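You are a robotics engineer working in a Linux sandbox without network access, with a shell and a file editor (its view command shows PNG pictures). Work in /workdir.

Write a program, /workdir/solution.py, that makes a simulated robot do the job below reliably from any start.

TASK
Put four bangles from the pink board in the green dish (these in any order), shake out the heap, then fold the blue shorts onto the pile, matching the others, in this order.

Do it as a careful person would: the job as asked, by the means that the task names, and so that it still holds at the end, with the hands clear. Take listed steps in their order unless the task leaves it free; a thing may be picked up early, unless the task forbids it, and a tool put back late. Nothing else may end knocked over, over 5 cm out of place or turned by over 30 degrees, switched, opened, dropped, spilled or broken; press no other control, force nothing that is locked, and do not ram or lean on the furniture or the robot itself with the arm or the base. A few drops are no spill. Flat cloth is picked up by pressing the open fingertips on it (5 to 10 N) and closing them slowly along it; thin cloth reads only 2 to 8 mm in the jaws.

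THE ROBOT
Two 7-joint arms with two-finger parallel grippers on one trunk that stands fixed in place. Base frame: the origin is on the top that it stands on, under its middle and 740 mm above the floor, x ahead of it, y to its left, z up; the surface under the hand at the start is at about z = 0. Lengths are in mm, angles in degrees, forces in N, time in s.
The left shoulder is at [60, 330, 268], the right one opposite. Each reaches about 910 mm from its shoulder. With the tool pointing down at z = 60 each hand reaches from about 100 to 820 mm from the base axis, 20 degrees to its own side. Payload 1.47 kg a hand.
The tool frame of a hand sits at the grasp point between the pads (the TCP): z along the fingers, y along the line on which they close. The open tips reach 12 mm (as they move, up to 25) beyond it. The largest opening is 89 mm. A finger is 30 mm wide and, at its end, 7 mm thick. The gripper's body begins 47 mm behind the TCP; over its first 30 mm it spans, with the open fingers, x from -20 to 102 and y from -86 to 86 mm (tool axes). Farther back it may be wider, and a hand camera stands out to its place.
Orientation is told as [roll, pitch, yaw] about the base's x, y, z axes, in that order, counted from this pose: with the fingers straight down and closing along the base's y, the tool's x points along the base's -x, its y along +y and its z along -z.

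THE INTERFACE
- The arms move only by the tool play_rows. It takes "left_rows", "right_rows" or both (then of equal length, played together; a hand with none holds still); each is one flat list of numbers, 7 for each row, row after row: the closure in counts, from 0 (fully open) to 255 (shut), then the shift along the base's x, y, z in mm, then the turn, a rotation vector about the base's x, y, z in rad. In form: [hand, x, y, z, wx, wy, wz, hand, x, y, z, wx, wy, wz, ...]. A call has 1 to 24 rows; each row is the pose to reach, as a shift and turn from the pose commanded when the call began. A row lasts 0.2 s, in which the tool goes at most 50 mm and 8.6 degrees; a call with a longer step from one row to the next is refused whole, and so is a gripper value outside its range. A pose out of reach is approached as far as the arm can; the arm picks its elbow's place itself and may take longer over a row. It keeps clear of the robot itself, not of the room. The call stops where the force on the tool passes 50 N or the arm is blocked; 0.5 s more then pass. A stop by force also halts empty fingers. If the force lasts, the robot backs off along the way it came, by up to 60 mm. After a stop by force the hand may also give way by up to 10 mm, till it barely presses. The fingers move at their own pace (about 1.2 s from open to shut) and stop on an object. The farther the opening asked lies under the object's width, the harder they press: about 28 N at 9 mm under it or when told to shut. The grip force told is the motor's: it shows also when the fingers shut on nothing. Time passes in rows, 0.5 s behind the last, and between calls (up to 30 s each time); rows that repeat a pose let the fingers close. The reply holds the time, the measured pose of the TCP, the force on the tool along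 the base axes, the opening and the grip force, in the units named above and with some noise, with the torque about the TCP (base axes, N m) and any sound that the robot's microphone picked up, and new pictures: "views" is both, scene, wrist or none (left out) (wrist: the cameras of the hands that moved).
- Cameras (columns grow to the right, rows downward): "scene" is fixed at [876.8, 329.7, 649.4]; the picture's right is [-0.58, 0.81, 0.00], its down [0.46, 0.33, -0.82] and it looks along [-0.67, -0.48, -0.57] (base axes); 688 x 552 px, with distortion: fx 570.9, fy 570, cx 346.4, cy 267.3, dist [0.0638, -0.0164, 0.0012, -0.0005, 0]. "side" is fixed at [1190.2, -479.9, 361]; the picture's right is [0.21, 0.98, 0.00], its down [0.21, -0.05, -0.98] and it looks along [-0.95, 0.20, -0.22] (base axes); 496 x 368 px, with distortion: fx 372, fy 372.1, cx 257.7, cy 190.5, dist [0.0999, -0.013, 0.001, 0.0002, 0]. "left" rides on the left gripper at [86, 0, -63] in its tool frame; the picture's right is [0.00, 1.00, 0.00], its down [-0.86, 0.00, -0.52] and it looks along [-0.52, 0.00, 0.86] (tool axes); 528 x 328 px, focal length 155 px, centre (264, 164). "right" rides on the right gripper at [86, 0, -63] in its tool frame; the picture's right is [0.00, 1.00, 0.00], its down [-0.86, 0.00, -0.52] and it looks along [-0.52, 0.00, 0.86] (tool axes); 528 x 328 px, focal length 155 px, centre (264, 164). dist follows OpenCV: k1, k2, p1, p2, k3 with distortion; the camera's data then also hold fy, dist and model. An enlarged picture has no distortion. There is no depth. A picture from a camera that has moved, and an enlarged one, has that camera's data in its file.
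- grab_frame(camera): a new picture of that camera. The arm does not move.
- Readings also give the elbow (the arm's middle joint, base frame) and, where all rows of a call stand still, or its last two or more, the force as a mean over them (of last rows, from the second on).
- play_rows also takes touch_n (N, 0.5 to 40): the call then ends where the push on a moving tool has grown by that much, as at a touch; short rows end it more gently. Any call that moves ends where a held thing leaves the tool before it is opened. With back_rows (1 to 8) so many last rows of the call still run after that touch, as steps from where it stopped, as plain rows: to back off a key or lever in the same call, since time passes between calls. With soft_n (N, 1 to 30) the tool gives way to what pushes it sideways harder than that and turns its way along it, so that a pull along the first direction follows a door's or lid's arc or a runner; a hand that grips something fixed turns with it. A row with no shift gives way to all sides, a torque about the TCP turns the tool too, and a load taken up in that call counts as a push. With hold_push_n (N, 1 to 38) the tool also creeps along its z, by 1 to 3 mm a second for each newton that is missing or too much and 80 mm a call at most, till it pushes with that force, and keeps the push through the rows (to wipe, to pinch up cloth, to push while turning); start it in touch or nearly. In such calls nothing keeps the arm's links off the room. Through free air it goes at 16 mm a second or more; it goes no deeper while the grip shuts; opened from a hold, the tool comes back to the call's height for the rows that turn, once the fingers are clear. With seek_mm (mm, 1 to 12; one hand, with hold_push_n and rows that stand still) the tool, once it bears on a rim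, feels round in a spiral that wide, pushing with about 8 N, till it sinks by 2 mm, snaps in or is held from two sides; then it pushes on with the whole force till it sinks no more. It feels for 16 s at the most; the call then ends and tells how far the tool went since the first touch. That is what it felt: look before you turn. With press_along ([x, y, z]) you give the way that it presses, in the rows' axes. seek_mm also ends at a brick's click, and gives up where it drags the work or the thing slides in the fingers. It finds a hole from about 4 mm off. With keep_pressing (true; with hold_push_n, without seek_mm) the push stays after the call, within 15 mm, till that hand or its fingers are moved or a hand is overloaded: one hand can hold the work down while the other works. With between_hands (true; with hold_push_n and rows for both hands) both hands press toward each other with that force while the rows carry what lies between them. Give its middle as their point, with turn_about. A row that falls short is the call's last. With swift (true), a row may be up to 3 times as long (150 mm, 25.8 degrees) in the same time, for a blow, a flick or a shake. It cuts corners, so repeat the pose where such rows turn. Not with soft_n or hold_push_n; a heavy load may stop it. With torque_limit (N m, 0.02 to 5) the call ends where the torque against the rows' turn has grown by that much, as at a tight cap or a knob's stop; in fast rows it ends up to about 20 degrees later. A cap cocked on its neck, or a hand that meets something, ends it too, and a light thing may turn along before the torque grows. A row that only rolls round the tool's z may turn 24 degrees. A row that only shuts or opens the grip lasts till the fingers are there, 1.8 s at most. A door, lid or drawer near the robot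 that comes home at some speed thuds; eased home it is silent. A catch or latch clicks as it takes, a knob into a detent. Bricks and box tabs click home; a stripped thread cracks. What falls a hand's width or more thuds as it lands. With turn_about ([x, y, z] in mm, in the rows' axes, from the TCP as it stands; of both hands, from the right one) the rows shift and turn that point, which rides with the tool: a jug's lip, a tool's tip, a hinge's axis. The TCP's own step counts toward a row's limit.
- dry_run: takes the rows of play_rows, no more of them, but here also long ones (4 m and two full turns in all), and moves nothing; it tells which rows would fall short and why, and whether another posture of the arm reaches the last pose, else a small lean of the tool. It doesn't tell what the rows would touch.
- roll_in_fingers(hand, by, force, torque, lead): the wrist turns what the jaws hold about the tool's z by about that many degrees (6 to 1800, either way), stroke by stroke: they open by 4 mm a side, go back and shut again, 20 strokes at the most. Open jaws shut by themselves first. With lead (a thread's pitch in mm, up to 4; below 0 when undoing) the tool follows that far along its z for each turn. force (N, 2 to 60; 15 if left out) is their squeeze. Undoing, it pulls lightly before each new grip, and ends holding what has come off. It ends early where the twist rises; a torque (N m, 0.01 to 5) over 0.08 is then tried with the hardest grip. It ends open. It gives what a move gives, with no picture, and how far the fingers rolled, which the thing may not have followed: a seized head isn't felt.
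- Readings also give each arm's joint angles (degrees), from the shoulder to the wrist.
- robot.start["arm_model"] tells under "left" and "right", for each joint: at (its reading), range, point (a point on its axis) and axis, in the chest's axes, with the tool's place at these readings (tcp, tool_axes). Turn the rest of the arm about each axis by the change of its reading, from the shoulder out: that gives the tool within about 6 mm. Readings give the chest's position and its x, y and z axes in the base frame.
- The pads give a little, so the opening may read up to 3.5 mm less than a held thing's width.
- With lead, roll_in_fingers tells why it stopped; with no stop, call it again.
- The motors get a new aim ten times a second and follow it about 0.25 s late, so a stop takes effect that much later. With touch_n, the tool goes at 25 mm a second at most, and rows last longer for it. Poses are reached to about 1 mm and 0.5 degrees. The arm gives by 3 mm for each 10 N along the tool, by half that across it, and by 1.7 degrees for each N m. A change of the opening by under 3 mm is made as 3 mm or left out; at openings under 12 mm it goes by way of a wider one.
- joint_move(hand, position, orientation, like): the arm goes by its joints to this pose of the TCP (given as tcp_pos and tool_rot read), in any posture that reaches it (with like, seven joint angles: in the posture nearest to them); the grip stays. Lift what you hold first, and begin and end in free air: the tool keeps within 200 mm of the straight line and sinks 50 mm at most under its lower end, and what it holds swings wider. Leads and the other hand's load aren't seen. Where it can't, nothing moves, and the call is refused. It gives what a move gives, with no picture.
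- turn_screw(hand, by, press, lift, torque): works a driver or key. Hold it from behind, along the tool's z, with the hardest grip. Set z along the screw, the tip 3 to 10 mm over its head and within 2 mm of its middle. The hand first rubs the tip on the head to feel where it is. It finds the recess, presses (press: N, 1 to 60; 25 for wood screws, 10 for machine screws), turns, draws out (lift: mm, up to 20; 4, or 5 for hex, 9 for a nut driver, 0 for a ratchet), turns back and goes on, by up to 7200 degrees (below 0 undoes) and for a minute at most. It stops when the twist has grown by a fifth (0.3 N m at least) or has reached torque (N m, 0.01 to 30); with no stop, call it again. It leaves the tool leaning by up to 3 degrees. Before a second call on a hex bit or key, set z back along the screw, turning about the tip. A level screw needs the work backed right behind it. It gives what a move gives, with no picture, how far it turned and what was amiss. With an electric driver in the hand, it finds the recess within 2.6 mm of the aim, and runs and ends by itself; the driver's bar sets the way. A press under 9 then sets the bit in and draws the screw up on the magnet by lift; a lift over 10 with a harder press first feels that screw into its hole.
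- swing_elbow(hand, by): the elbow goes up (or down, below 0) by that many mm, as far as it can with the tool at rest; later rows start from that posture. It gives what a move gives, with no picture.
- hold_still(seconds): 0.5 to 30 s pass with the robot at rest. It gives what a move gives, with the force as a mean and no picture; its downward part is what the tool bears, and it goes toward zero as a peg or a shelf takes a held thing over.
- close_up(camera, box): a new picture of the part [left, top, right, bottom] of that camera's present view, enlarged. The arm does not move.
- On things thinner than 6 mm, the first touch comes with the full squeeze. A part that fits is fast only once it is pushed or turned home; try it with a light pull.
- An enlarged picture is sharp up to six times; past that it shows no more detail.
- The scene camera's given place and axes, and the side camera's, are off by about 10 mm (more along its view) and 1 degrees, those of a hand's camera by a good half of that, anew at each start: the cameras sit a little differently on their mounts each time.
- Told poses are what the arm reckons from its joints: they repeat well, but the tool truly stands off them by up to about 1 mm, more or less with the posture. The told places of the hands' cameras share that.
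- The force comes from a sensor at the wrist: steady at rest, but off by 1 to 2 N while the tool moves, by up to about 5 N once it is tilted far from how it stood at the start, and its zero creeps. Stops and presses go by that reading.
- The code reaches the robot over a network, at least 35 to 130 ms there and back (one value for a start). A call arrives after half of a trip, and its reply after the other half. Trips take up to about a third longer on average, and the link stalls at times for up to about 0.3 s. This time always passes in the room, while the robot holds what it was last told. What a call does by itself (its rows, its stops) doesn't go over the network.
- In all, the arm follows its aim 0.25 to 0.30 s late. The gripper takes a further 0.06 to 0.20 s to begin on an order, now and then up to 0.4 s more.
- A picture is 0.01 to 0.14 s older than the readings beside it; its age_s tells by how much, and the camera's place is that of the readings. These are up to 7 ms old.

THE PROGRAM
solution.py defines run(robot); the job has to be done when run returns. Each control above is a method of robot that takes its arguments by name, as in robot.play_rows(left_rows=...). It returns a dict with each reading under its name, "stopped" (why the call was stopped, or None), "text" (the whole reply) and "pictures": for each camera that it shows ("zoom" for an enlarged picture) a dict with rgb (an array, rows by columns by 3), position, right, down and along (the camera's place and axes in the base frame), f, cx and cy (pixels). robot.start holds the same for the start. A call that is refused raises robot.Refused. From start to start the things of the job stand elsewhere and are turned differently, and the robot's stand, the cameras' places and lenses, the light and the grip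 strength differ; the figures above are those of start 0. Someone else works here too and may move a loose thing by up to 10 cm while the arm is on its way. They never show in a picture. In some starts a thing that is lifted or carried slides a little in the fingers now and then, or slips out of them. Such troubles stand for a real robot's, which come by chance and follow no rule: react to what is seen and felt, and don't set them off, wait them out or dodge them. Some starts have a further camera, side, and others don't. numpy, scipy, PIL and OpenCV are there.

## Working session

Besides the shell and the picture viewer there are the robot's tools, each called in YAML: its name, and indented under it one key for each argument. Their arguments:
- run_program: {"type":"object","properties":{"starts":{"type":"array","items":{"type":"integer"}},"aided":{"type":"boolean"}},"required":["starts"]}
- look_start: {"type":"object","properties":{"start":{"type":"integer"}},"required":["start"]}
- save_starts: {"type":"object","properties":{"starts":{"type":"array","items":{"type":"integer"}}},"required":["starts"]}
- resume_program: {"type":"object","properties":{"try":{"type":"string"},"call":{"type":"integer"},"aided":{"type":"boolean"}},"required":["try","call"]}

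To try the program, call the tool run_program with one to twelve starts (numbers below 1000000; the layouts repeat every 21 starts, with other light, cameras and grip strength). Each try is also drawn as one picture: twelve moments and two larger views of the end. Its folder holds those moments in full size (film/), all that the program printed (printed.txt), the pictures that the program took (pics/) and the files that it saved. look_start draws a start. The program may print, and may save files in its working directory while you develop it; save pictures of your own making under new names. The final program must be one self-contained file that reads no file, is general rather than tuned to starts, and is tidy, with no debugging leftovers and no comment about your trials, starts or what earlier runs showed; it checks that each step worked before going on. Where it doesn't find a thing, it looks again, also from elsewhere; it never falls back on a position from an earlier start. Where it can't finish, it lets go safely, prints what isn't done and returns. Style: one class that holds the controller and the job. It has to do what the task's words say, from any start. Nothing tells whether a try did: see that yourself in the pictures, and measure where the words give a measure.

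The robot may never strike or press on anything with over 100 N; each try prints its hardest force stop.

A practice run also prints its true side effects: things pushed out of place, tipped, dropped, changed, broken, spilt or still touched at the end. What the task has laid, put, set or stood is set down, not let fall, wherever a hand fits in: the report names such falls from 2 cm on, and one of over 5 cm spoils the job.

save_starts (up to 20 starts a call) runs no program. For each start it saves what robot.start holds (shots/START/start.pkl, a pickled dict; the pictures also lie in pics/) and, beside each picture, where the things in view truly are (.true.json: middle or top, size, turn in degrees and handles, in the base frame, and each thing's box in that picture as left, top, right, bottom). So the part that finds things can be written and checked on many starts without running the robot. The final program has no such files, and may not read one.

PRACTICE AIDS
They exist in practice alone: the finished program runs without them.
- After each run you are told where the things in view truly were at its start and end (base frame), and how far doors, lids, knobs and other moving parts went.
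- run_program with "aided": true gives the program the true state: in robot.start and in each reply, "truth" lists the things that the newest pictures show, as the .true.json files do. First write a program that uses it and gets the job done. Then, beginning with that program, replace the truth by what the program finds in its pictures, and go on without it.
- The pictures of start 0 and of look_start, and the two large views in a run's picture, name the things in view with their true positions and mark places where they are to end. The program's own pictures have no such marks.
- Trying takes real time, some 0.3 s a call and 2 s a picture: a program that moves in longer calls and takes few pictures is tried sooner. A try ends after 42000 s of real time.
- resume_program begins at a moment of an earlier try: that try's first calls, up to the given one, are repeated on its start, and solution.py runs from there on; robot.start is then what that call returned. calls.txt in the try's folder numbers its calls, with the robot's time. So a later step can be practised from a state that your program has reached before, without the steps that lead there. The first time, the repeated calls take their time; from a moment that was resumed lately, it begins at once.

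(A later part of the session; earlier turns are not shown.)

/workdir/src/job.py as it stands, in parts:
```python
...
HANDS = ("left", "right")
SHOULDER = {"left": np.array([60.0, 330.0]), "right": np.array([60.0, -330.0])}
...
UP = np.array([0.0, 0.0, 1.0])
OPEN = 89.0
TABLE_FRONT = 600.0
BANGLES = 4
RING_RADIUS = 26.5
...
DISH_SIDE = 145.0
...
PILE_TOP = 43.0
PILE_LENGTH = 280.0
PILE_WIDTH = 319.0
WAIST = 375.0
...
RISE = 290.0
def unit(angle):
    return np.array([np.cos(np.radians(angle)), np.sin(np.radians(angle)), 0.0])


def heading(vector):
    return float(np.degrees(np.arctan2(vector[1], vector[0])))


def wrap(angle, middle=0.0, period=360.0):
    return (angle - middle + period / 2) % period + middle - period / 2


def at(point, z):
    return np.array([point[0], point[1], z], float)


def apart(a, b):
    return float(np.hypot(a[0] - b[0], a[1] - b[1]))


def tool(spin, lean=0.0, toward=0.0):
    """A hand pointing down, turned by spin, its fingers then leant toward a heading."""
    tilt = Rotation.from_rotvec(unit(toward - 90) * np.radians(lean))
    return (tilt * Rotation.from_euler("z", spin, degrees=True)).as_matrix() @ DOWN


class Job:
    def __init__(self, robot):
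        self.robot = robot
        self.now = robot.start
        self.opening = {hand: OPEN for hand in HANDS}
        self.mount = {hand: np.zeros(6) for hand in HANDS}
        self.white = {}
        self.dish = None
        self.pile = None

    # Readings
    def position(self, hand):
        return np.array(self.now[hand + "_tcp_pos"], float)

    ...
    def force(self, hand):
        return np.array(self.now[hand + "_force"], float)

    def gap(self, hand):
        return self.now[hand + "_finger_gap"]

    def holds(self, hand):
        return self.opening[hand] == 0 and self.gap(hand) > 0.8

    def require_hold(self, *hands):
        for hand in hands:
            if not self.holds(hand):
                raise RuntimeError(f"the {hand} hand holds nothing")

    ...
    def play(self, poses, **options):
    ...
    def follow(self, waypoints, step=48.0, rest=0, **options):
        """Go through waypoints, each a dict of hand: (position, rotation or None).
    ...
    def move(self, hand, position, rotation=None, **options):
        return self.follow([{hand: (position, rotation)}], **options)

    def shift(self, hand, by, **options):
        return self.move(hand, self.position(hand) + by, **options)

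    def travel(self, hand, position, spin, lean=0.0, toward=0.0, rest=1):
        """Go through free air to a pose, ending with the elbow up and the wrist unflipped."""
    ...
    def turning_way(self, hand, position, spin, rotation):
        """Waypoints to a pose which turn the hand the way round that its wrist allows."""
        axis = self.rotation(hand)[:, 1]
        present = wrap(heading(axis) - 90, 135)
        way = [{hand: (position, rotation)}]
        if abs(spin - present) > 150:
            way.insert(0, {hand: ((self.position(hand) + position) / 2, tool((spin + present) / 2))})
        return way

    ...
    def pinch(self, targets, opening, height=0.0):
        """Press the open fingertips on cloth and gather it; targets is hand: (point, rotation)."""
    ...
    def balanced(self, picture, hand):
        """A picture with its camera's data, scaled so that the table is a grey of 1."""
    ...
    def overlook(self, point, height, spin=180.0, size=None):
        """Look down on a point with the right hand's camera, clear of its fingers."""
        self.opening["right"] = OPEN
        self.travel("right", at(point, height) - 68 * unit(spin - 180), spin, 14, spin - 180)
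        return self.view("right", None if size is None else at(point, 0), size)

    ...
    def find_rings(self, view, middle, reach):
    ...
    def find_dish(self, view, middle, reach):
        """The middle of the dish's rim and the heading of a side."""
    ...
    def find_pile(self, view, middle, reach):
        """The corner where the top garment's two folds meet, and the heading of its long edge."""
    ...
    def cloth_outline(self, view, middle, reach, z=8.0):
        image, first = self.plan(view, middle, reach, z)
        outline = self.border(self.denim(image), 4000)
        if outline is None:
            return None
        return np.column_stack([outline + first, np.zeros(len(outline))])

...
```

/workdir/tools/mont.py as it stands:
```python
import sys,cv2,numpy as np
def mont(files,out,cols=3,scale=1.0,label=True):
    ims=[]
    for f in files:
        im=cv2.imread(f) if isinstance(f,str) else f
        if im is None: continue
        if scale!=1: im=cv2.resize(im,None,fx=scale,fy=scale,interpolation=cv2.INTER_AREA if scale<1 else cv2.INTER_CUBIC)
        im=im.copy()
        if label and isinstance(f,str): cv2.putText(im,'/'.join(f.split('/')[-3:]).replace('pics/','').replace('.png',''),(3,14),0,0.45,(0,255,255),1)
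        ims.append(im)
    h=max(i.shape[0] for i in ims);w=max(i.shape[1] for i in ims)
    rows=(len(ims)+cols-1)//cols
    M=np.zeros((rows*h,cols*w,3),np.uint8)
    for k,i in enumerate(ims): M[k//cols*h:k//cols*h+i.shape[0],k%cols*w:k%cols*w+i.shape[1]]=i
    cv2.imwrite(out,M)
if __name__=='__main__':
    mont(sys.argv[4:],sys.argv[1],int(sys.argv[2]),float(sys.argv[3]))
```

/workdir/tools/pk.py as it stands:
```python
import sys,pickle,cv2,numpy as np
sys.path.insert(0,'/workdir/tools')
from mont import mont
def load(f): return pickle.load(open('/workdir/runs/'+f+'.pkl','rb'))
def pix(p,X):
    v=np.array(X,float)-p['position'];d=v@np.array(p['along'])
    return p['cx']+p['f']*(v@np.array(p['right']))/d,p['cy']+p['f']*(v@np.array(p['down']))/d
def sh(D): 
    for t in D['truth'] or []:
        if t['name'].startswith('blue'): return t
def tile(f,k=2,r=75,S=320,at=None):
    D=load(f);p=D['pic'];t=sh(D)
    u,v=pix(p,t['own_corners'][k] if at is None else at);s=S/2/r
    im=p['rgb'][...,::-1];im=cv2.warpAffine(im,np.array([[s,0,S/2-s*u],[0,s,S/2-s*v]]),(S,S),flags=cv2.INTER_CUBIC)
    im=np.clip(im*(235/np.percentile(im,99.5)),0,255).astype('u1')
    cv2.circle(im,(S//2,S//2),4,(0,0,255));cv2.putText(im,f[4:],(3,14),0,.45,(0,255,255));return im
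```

```bash
cd /workdir; cat >> src/job.py <<'E'

    def measure_open(self, view):
        """The middle of the waist and the crotch of shorts that lie spread out, or None."""
        outline = self.cloth_outline(view, (380, -380), 450)
        if outline is None:
            return None
        tips = outline[self.corners(outline, 25, 140)[0]]
        pairs = [(a, b) for a in tips for b in tips
                 if max(a[0], b[0]) < 330 and a[1] - b[1] > WAIST - 45 and apart(a, b) < WAIST + 35]
        if not pairs:
            return None
        left, right = min(pairs, key=lambda pair: pair[0][0] + pair[1][0])
        waist, angle = (left + right) / 2, heading(left - right) - 90
        along, across = (outline - waist) @ unit(angle), (outline - waist) @ unit(angle + 90)
        levels = np.arange(50.0, RISE - 30, 20.0)
        cuts = [across[np.abs(along - level) < 4] for level in levels]
        if min(len(cut) for cut in cuts) < 2:
            return None
        middles = np.array([(cut.max() + cut.min()) / 2 for cut in cuts])
        if np.ptp(cuts[-1]) < 1.33 * WAIST or np.abs(middles).max() > 28:
            return None
        central = np.abs(across) < 45
        start = np.median(along[central & (along < 100)])
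        notch = np.argmin(np.where(central & (along > 100), along, np.inf))
        crotch = along[notch], across[notch]
        if abs(crotch[0] - start - RISE) > 30:
            crotch = start + RISE, middles[-1]
        return [waist + s * unit(angle) + t * unit(angle + 90)
                for s, t in ((start, middles[:3].mean()), crotch)]

    def measure_halved(self, view):
        """Where the cross fold meets the middle fold, that fold's heading and the width, or None."""
        outline = self.cloth_outline(view, (380, -330), 400, z=15.0)
        if outline is None:
            return None
        rear = np.percentile(outline[:, 0], 3)
        cuts = [outline[np.abs(outline[:, 0] - rear - s) < 3] for s in range(40, 290, 20)]
        if min(len(cut) for cut in cuts) < 2:
            return None
        edge = np.array([cut[cut[:, 1].argmin()] for cut in cuts])
        angle = np.degrees(np.arctan(np.polyfit(edge[:, 0], edge[:, 1], 1)[0]))
        relative = outline - edge.mean(axis=0)
        along, across = relative @ unit(angle), relative @ unit(angle + 90)
        on_waist = (along < -60) & (across > 25) & (across < WAIST / 2 - 35)
        if on_waist.sum() < 50:
            return None
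        fold = np.median(along[on_waist]) + PILE_LENGTH
        cut, band = (across[np.abs(along - s) < 8] for s in (fold, fold - PILE_LENGTH + 30))
        if min(len(cut), len(band)) < 2 or not (240 < np.ptp(cut) < 320 and 165 < np.ptp(band) < 235):
            return None
        return edge.mean(axis=0) + fold * unit(angle) + cut.min() * unit(angle + 90), angle, np.ptp(cut)

    def measure_folded(self, view):
        """How far the shorts reach beyond the pile's front, rear, right and left edges, or None."""
        corner, angle = self.pile
        outline = self.cloth_outline(view, corner, 450, z=PILE_TOP + 15)
        if outline is None:
            return None
        along, across = (outline - corner) @ unit(angle), (outline - corner) @ unit(angle + 90)
        return np.array([along.max(), -PILE_LENGTH - along.min(), -across.min(), across.max() - PILE_WIDTH])

    # The bangles

    def survey(self, first):
        """Look over the board from several places; give the bangles that lie outside the dish."""
        places = [((420, -270), 300, 150), ((370, 30), 380, 190), ((480, -50), 220, 260)]
        views = [self.overlook(*place) for place in places]
        if first:
            self.calibrate(views)
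        self.locate_pile(views)
        sighted = [dish for dish in (self.find_dish(view, (450, -80), 400) for view in views) if dish]
        if not sighted:
            raise RuntimeError("the dish is not in sight")
        self.dish = sighted[0]
        self.inspect_dish()
        loose = []
        for view in views:
            for ring in self.find_rings(view, (380, -200), 450):
                if not self.in_dish(ring) and all(apart(ring, other) > 35 for other in loose):
                    loose.append(ring)
        return loose

    def locate_pile(self, views):
        sighted = [pile for pile in (self.find_pile(view, (260, 0), 340) for view in views) if pile]
        if sighted:
            self.pile = tuple(np.median(part, axis=0) for part in zip(*sighted))

    def in_dish(self, point):
        middle, angle = self.dish
        return max(abs((point - middle) @ unit(angle + a)) for a in (0, 90)) < DISH_SIDE / 2

    def inspect_dish(self):
        """Look at the dish from right above it, and note where bangles lie in it."""
        for height in (170, 300):
            spin = wrap(heading(self.dish[0][:2] - SHOULDER["right"]) + 180, 180)
            view = self.overlook(self.dish[0], height, spin, size=1.8 * height)
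            dish = self.find_dish(view, self.dish[0], 220)
            if dish:
                self.dish = dish
                self.stored = [ring - dish[0] for ring in self.find_rings(view, dish[0], 120)
                               if self.in_dish(ring)]
                return
        raise RuntimeError("the dish is not where it was")

    def clearance(self, point, rings):
        """The distance from a point to the nearest thing on the board."""
        boxes = [(*self.dish, [DISH_SIDE / 2, DISH_SIDE / 2])]
        if self.pile:
            corner, angle = self.pile
            middle = corner - PILE_LENGTH / 2 * unit(angle) + PILE_WIDTH / 2 * unit(angle + 90)
            boxes.append((middle, angle, [PILE_LENGTH / 2 + 12, PILE_WIDTH / 2 + 12]))
        gaps = [apart(point, ring) - RING_RADIUS - 3 for ring in rings]
        for middle, angle, half in boxes:
            local = np.abs([(point - middle) @ unit(angle + a) for a in (0, 90)])
            gaps.append(np.linalg.norm(np.maximum(local - half, 0)))
        return min(gaps)

    def take_bangle(self, ring, rings, side, spin):
        """Pinch a bangle's wall; side is where the hand is to be of it once it is turned to spin."""
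        for _ in range(3):
            others = [other for other in rings if apart(other, ring) > 35]
            bearing = heading(ring[:2] - SHOULDER["right"])
            turn = max((t for t in range(-180, 180, 15) if 25 < spin + t - bearing < 335),
                       key=lambda t: min(self.clearance(ring + 50 * unit(side + t), others), 34) - abs(t) / 40)
            self.opening["right"] = 30.0
            self.travel("right", at(ring + RING_RADIUS * unit(side + turn), 105), spin + turn)
            rings = [seen for seen in self.find_rings(self.view("right"), ring, 170) if not self.in_dish(seen)]
            expected, ring = ring, min(rings, key=lambda seen: apart(seen, ring), default=None)
            if ring is None:
                return False
            if apart(ring, expected) < 12:
                break
        else:
            return False
        wall = ring + RING_RADIUS * unit(side + turn)
        self.move("right", at(wall, 56), step=30)
        self.move("right", at(wall, 16), step=10, touch_n=3)
        if self.position("right")[2] < 38:
            self.shift("right", 7 * UP)
            self.jaws(["right"], 0.0)
        self.move("right", at(wall, 80), step=30)
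        return self.holds("right")

    def set_bangle(self, cell, spin):
        """Set the held bangle down in the corner of the dish that lies at heading cell."""
        for _ in range(3):
            middle, angle = self.dish
            turn = wrap(angle + 45 - cell, 0, 90)
            place = middle + (46 - RING_RADIUS) * unit(cell + turn)
            self.follow(self.turning_way("right", at(place, 80), spin + turn, tool(spin + turn)), rest=1)
            self.require_hold("right")
            dish = self.find_dish(self.view("right"), middle, 220)
            if not dish:
                self.shift("right", 130 * UP, rest=1)
                dish = self.find_dish(self.view("right"), middle, 260)
                self.shift("right", -130 * UP)
            if not dish or apart(dish[0], middle) < 9:
                break
            self.dish = dish
        self.move("right", at(place, 66))
        self.move("right", at(place, 24), step=7, touch_n=3)
        self.jaws(["right"], 20.0)
        self.move("right", at(place, 100), step=40)

    def store_bangles(self):
        loose = self.survey(first=True)
        for _ in range(3 * BANGLES):
            if not loose:
                if len(self.stored) >= BANGLES:
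                    return
                loose = self.survey(first=False)
                continue
            ring = loose.pop(int(np.argmin([apart(ring, self.dish[0]) for ring in loose])))
            cell = max((self.dish[1] + a for a in (45, 135, -45, -135)),
                       key=lambda a: min([apart(46 * unit(a), other) for other in self.stored] + [55]))
            spin = wrap(cell - 90, 215, 180)
            try:
                if self.take_bangle(ring, loose, cell + 180, spin):
                    self.set_bangle(cell, spin)
                    self.inspect_dish()
            except RuntimeError as trouble:
                print("with a bangle:", trouble)
                self.release("right")
        raise RuntimeError(f"only {len(self.stored)} bangles are in the dish")

    # The shorts

    def pick_corner(self):
        """Pinch the likeliest waist corner of the shorts with the right hand; give its spin."""
        for middle in ((230, -640), (400, -400), (350, -50)):
            outline = self.cloth_outline(self.overlook(middle, 420), middle, 450)
            if outline is not None:
                break
        else:
            raise RuntimeError("the shorts are not in sight")
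        middle = (outline.min(axis=0) + outline.max(axis=0)) / 2
        size = np.ptp(outline, axis=0).max() + 120
        view = self.overlook(middle, min(size - 80, 440), size=size)
        for _ in range(3):
            outline = self.cloth_outline(view, middle, 420)
            corners = [] if outline is None else self.cloth_corners(view, outline)
            spots = [(tip + 36 * unit(inward), inward) for _, tip, inward in corners]
            spots = [(spot, inward) for spot, inward in spots
                     if 205 < apart(spot, SHOULDER["right"]) < 700 and spot[0] < TABLE_FRONT - 30]
            if not spots:
                break
            expected, (middle, inward) = middle, spots[0]
            bearing = heading(middle[:2] - SHOULDER["right"])
            spin = np.clip(wrap(inward + 180, bearing + 180), bearing + 10, bearing + 350)
            if apart(middle, expected) < 15:
                self.pinch({"right": (middle, tool(spin))}, 56.0, height=25)
                return spin
            self.travel("right", at(middle, 150), spin)
            view = self.view("right", at(middle, 0), 300)
        raise RuntimeError("no corner of the shorts can be taken")

    def hang(self, spin):
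        """Lift the shorts by the held corner until they hang clear."""
        start = self.position("right")
        self.follow([{"right": (start + 30 * unit(spin - 180) + 125 * UP, None)},
                     {"right": ((300, (start[1] - 420) / 2, 450), tool((spin + 95) / 2))}])
        self.require_hold("right")

    def take_free_corner(self):
        """Take the hanging end of the waistband with the left hand."""
        spin = 95.0
        for attempt in range(5):
            self.opening["left"] = OPEN
            self.move("right", (350, -420, 625), tool(spin, 22, 0), step=40)
            self.require_hold("right")
            views = []
            for place, lean, toward in (((250, -190, 360), 55, -65), ((370, -240, 360), 50, -90),
                                        ((450, -220, 310), 70, -110), ((530, -280, 310), 75, -115)):
                self.move("left", place, tool(toward + 180, lean, toward), rest=6 if not views else 1)
                views.append(self.view("left"))
            corner = self.find_free_corner(views)
            self.move("left", (420, -200, 300), tool(90, 80, -90))
            if corner is None:
                spin = 95.0 + (35, -30, 70, 0, 0)[attempt]
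                continue
            outward = wrap(heading(corner - self.position("right")), 100)
            if abs(outward - 100) > 45:
                spin = np.clip(spin - (outward - 100), 15, 220)
                continue
            toward = (outward - 270) / 2
            rotation = tool(toward + 180, 80, toward)
            ahead = rotation[:, 2]
            self.follow([{"left": (corner + s * ahead + z * UP, rotation)}
                         for s, z in ((-75, -25), (12, -25), (12, 14))], step=30, rest=1)
            self.squeeze(["left"])
            if self.holds("left"):
                return
            self.jaws(["left"], OPEN)
            self.shift("left", -110 * ahead)
        raise RuntimeError("the waistband's other end was not caught")

    def stretch_and_shake(self):
        """Draw the waistband taut between the hands and shake the shorts out."""
        self.follow([{"left": ((420, -280, 530), tool(90, 50, -90)),
                      "right": ((420, -590, 530), tool(180, 30, -30))}], step=40)
        while self.force("right")[1] - self.force("left")[1] < 5:
            self.require_hold(*HANDS)
            if self.span() > WAIST + 30:
                raise RuntimeError("the hands do not hold the waistband's ends")
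            self.shift("right", np.array([0, -12, 0]))
        poses = self.poses(HANDS)
        self.play([{hand: (p + [x, 0, z], r) for hand, (p, r) in poses.items()}
                   for x, z in ((30, 0), (-30, -40), (30, 0), (-30, -40), (0, 0), (0, 0))], swift=True)
        self.require_hold(*HANDS)

    def span(self):
        return float(np.linalg.norm(self.position("left") - self.position("right")))

    def lay_open(self, angle=-4.0, low=220.0):
        """Hang the shorts beyond the table's edge and draw them over it, waist first."""
        half = self.span() / 2 - 2
        end = np.array([210.0, -335.0, 0.0])

        def line(x, z, turned, left, right):
            middle = at(end + (x - end[0]) * unit(angle), z)
            across = half * unit(turned + 90)
            return {"left": (middle + across, tool(*left)), "right": (middle - across, tool(*right))}

        out = (110, 65, -50), (200, 35, -20)
        self.follow([line(660, 500, 0, *out)], step=40, rest=2)
        self.require_hold(*HANDS)
        last = line(end[0], 42, angle, (90, 40, -80), (215,))
        if self.clearance(last["left"][0], []) < 45:
            last["left"][0][2] += PILE_TOP
        self.follow([line(680, low, 0, *out), line(450, 130, angle, (100, 45, -70), (210, 10, 0)), last], step=40)
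        self.require_hold(*HANDS)
        self.jaws(HANDS, 50.0)
        self.follow([{"left": (self.position("left") + [10, 90, 150], None),
                      "right": (self.position("right") + [40, -20, 150], None)}])
        self.stand_by()

    def stand_by(self):
        self.opening["left"] = OPEN
        self.travel("left", (350, 130, 280), 150, rest=0)

    def halve(self, waist, crotch):
        """Lift the shorts by their middle seam and lay the two halves down together."""
        angle = heading(crotch - waist)
        band, fork = waist + 42 * unit(angle), crotch + 5 * unit(angle)
        length = apart(band, fork)
        self.travel("right", (480, -640, 250), 180 + angle, rest=0)
        self.move("left", at(band + [30, 120, 0], 130), tool(180 + angle))
        self.pinch({"left": (band, tool(180 + angle))}, 85.0)
        self.move("left", at(band, 40), tool(180 + angle, 22, angle - 90), step=20)
        self.move("right", at(fork, 140))
        self.pinch({"right": (fork, tool(180 + angle))}, 85.0)

        def ridge(y, z, turned, left, right):
            point = np.array([250.0, y, z])
            return {"left": (point, tool(180 + turned, left, turned - 90)),
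                    "right": (point + length * unit(turned), tool(180 + turned, right, turned + 90))}

        start = min(-60.0, self.dish[0][1] - DISH_SIDE / 2 - 5)
        self.follow([ridge(band[1] + 30, 180, angle, 25, 0), ridge(start - 60, 370, angle, 20, 0)], step=30, rest=2)
        self.require_hold(*HANDS)
        self.follow([ridge(start, 335, -3, 15, 0), ridge(-190, 178, -5, 15, 20),
                     ridge(-360, 48, -6, 18, 45), ridge(-390, 42, -6, 22, 50)], step=25)
        self.require_hold(*HANDS)
        self.jaws(HANDS, 30.0)
        self.follow([{"left": (self.position("left") + [0, 5, 70], None),
                      "right": (self.position("right") + [0, -50, 40], None)},
                     {"left": (self.position("left") + [30, 150, 190], None),
                      "right": (self.position("right") + [0, -60, 200], None)}], step=30)
        self.stand_by()

    def fold_onto_pile(self, fold, angle, width):
        """Lift the halved shorts by the line of the cross fold and lay them on the pile."""
        inset = 25.0
        rotation = tool(90 + angle)
        spots = {"left": fold + (width - inset) * unit(angle + 90), "right": fold + inset * unit(angle + 90)}
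        self.opening.update(left=85.0, right=85.0)
        self.follow([{hand: (at(spot, 200), rotation) for hand, spot in spots.items()}])
        self.pinch({hand: (spot, rotation) for hand, spot in spots.items()}, 85.0)
        span = self.span()

        def line(point, z, turned, lean):
            leant = tool(90 + turned, lean, 180 + turned)
            return {"left": (at(point + span * unit(turned + 90), z), leant), "right": (at(point, z), leant)}

        self.follow([line(spots["right"] - 20 * unit(angle), 150, angle, 0),
                     line(spots["right"] + [-90, 120, 0], 355, angle, 0)], step=35)
        self.require_hold(*HANDS)
        corner, angle = self.pile
        front = corner + inset * unit(angle + 90)
        rear = front - PILE_LENGTH * unit(angle)
        self.follow([line(rear + 140 * unit(angle), 360, angle, 20)], step=35)
        self.follow([line(rear + 27 * unit(angle), 340, angle, 40)], step=20, rest=5)
        self.require_hold(*HANDS)
        self.follow([line(rear + 27 * unit(angle), 302, angle, 40), line(front - 2 * unit(angle), 72, angle, 50)],
                    step=20, rest=1)
        self.jaws(HANDS, 36.0)
        self.follow([{hand: (self.position(hand) + s * unit(angle) + z * UP, None) for hand in HANDS}
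                     for s, z in ((55, 25), (60, 140))], step=20)
        self.travel("left", (330, 330, 380), 60, rest=0)

    def look_at_pile(self):
        corner, angle = self.pile or (np.array([380.0, -130.0, 0.0]), 0.0)
        return self.overlook(corner - 120 * unit(angle) + 140 * unit(angle + 90), 380, size=620)

    def fold_shorts(self):
        self.hang(self.pick_corner())
        self.take_free_corner()
        self.stretch_and_shake()
        self.lay_open()
        seam = self.measure_open(self.overlook((380, -380), 440))
        if seam is None:
            raise RuntimeError("the shorts do not lie open")
        self.halve(*seam)
        halved = self.measure_halved(self.overlook((390, -300), 400, size=640))
        if halved is None:
            raise RuntimeError("the halves do not lie together")
        self.fold_onto_pile(*halved)
        return self.measure_folded(self.look_at_pile())

    # The whole job

    def release(self, hand):
        """Lower what a hand holds until it rests, let go and rise."""
        if self.holds(hand):
            self.move(hand, at(self.position(hand), 30), step=10, touch_n=3)
        self.jaws([hand], 30.0)
        self.move(hand, at(self.position(hand), max(self.position(hand)[2], 140)))

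    def run(self):
        self.travel("left", (330, 330, 380), 60, rest=0)
        self.store_bangles()
        print(self.fold_shorts())


def run(robot):
    Job(robot).run()
E
python3 - <<'E'
s=open('/workdir/src/job.py').read()
s=s.replace('''        self.dish = None
''','''        self.dish = None
        self.stored = []
''')
s=s.replace('''        self.opening["right"] = OPEN
        self.travel("right", at(point, height) - 68 * unit(spin - 180), spin, 14, spin - 180)
''','''        outward = at(point, 0) - 68 * unit(spin - 180) - at(SHOULDER["right"], 0)
        place = at(SHOULDER["right"], height) + outward * max(1, 260 / np.linalg.norm(outward))
        self.opening["right"] = OPEN
        self.travel("right", place, spin, 14, spin - 180)
''')
open('/workdir/src/job.py','w').write(s)
E
cat > src/dev.py <<'E'


# ---- development shim ----
import builtins, pickle, time, traceback
def I(a): return np.round(np.array(a, float)).astype(int).tolist()
def print(*a):
    with open("log.txt", "a") as f: builtins.print(*a, file=f)
def which(robot):
    key = robot.start["pictures"]["scene"]["position"]
    T = {0:(876,329),1:(1043,-297),2:(858,-542),3:(752,-605),4:(780,-446),5:(755,334),6:(687,-925),7:(804,-461),8:(1015,-163),9:(879,-343),10:(1001,-700),11:(1215,164),12:(847,240),13:(881,134),14:(1028,-487),15:(1040,-2),16:(857,87),17:(858,238),18:(1154,-987),19:(846,264)}
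    return min(T, key=lambda k: abs(T[k][0] - key[0]) + abs(T[k][1] - key[1]))

class Spy:
    def __init__(s, robot): s.r = robot; s.start = robot.start; s.Refused = robot.Refused; s.truth = {}; s.n = 0; s.tag = ""; s.calls = 0; s.job = None; s.learn(robot.start)
    def learn(s, r):
        T = r.get("truth") or []
        for name in {t["name"] for t in T}: s.truth[name] = [t for t in T if t["name"] == name]
    def __getattr__(s, name):
        def call(**kw):
            r = getattr(s.r, name)(**kw); s.calls += 1
            if name in ("grab_frame", "close_up"):
                s.learn(r); s.n += 1
                pic = next(iter(r["pictures"].values()))
                pickle.dump({"pic": pic, "truth": r.get("truth"), "cam": kw["camera"], "mount": s.job.mount, "white": s.job.white, "now": {k: v for k, v in s.job.now.items() if k not in ("pictures", "truth")}, "pile": s.job.pile}, open("%02d_%s.pkl" % (s.n, s.tag), "wb"))
            elif name == "joint_move": print("  joint_move", kw["hand"], I(s.job.now[kw["hand"] + "_joint angles"]), "->", I(r[kw["hand"] + "_joint angles"]), r["stopped"])
            elif r.get("stopped") and "changed by" not in r["stopped"]: print("  STOP", r["stopped"][:120])
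            return r
        return call

class Dev(Job):
    def __init__(s, robot):
        super().__init__(Spy(robot)); s.robot.job = s; s.v = which(robot)
    def T(s, name):
        for k, v in s.robot.truth.items():
            if k.startswith(name): return v
    def say(s, tag, hands=HANDS):
        L = s.now
        print(tag, "#%d t=%.0f" % (s.robot.calls, L["time"]), *["| %s p%s f%s g%.1f/%.0f q%s" % (h[0], I(L[h + "_tcp_pos"]), I(L[h + "_force"]), L[h + "_finger_gap"], L[h + "_grasp_force"], I(L[h + "_joint angles"])) for h in hands])
    def show(s, tag, snap=None):
        if snap: s.robot.grab_frame(camera=snap)
        t = s.T("blue")
        if t: t = t[0]; print("  ", tag, "own", I(t["own_corners"]), "neck", I(t["neck"]), "open", t["lies_open"], "top", t["top_z"], "box", I(t["corners"]))
    def squeeze(s, hands, **o):
        z = [round(s.position(h)[2]) for h in hands]; t = s.now["time"]
        super().squeeze(hands, **o); s.say("  squeezed from z%s in %.1fs" % (z, s.now["time"] - t), hands)
    def jaws(s, hands, *o, **k):
        if s.robot.tag in ("take_bangle", "set_bangle"): print("   jaws", o, "at", I(s.position("right")), s.gap("right"))
        elif o[-1] > 0: s.say("  opening", hands)
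        super().jaws(hands, *o, **k)
        if o[-1] == 0 and s.robot.tag != "take_bangle" and any(s.now[h + "_grasp_force"] < 16 for h in hands): print("   weak", [(s.gap(h), s.now[h + "_grasp_force"]) for h in hands])
    def calibrate(s, views):
        t = time.process_time(); super().calibrate(views); print("  mount", s.mount["right"].round(1), "cpu %.1f" % (time.process_time() - t))
    def survey(s, first):
        r = super().survey(first)
        if s.T("bangle"):
            B = [np.array(t["centre"]) for t in s.robot.start["truth"] if t["name"] == "bangle"]
            P = s.T("folded cream")[0]; pc = np.array(P["centre"]) + 140 * unit(P["yaw"] - 90) - 159.5 * unit(P["yaw"])
            print("  rings err", [I(min((x - b for b in B), key=np.linalg.norm)[:2]) for x in r], "pile err", s.pile and (I((s.pile[0] - pc)[:2]), round(s.pile[1] - P["yaw"] + 90, 1)))
        else: print("  rings", I(r), "pile", s.pile)
        return r
    def inspect_dish(s):
        super().inspect_dish()
        print("  dish", I(s.dish[0][:2] - (s.T("green")[0]["centre"][:2] if s.T("green") else 0)), "stored", [I(r[:2]) for r in s.stored])
    def cloth_corners(s, view, outline):
        r = super().cloth_corners(view, outline); W = np.array(s.T("blue")[0]["own_corners"][3]) if s.T("blue") else 0
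        print("  corners", [(round(float(c[0]), 2), I((c[1] - W)[:2]), round(c[2])) for c in r[:3]]); return r
    def find_free_corner(s, views):
        r = super().find_free_corner(views)
        print("  W2", r is not None and I(r), "true", s.T("blue") and s.T("blue")[0]["own_corners"][2]); return r
    def measure_open(s, view):
        r = super().measure_open(view); print("  open", r and I(r)); s.show("flat"); return r
    def measure_halved(s, view):
        r = super().measure_halved(view); print("  halved", r and (I(r[0]), I(r[1:]))); s.show("halved"); return r
    def measure_folded(s, view):
        r = super().measure_folded(view); print("  folded", r is not None and I(r), "pile", I(s.pile[0]), round(s.pile[1], 1)); s.show("end", "scene"); return r

def traced(name):
    inner = getattr(Dev, name)
    def f(s, *a, **k):
        old, s.robot.tag = s.robot.tag, name
        try: return inner(s, *a, **k)
        finally:
            if name not in ("take_bangle", "set_bangle", "survey"): s.say(name)
            s.robot.tag = old
    setattr(Dev, name, f)
for name in "survey take_bangle set_bangle store_bangles pick_corner hang take_free_corner stretch_and_shake lay_open halve fold_onto_pile fold_shorts".split(): traced(name)

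def run(robot):
    job = Exp(robot)
    try: job.run()
    except Exception: print(traceback.format_exc()[-600:])
E
cat > src/x.py <<'E'

class Exp(Dev):
    def lay_open(s):
        a, low = [(-4, 220), (-4, 130), (0, 300)][s.v % 3]
        print("  lay", a, low)
        super().lay_open(a, low)
    def measure_halved(s, view):
        r = super().measure_halved(view)
        return r
E
cat > tools/mk.sh <<'E'
#!/bin/sh
cd /workdir; cat src/job.py src/dev.py src/x.py > solution.py; python3 -c "import solution"
E
chmod +x tools/mk.sh; tools/mk.sh
cat > tmp/p4.py <<'E'
import sys,time,os;sys.path[:0]=['/workdir/tools','/workdir/src']
from pk import *
from job import *
np.set_printoptions(precision=1,suppress=True)
class R: start={}
for s in(1,2,4,6,9,12):
    j=Job(R);j.balanced(load(f'023_start{s}/board0')['pic'],'right')
    for n,f in (('flat',j.measure_open),('halved',j.measure_halved)):
        if os.path.exists(f'runs/023_start{s}/{n}.pkl'):
            D=load(f'023_start{s}/{n}');print(s,n,f(j.balanced(D['pic'],'right')),sh(D)['neck'],sh(D)['lies_open'])
E
python3 tmp/p4.py
```

```text
1 flat [array([ 185.3, -341.5,    0. ]), array([ 469.2, -406.3,    0. ])] [187.0, -345.0, 2.0] 0.89
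1 halved (array([ 447.5, -463.4,    0. ]), np.float64(-3.0089299919459513), np.float64(314.3554237703169)) [185.0, -436.0, 38.0] 0.48
2 flat [array([ 191.9, -345.4,    0. ]), array([ 464. , -408.9,    0. ])] [190.0, -342.0, 2.0] 0.89
2 halved None [456.0, -251.0, 8.0] 0.27
6 flat [array([ 193. , -342.3,    0. ]), array([ 470. , -407.9,    0. ])] [195.0, -347.0, 2.0] 0.88
6 halved (array([ 466.3, -481.5,    0. ]), np.float64(-3.6661617075599398), np.float64(269.1730743330905)) [196.0, -456.0, 34.0] 0.44
12 flat None [188.0, -337.0, 2.0] 0.8
12 halved None [195.0, -386.0, 48.0] 0.52
```

```bash
cd /workdir; python3 - <<'E'
s=open('/workdir/src/job.py').read()
s=s.replace('''        axis = self.rotation(hand)[:, 1]
        present = wrap(heading(axis) - 90, 135)
''','''        bearing = heading(self.position(hand)[:2] - SHOULDER[hand])
        present = wrap(heading(self.rotation(hand)[:, 1]) - 90, bearing + 180)
''')
open('/workdir/src/job.py','w').write(s)
E
tools/mk.sh
```

```text
(no output)
```

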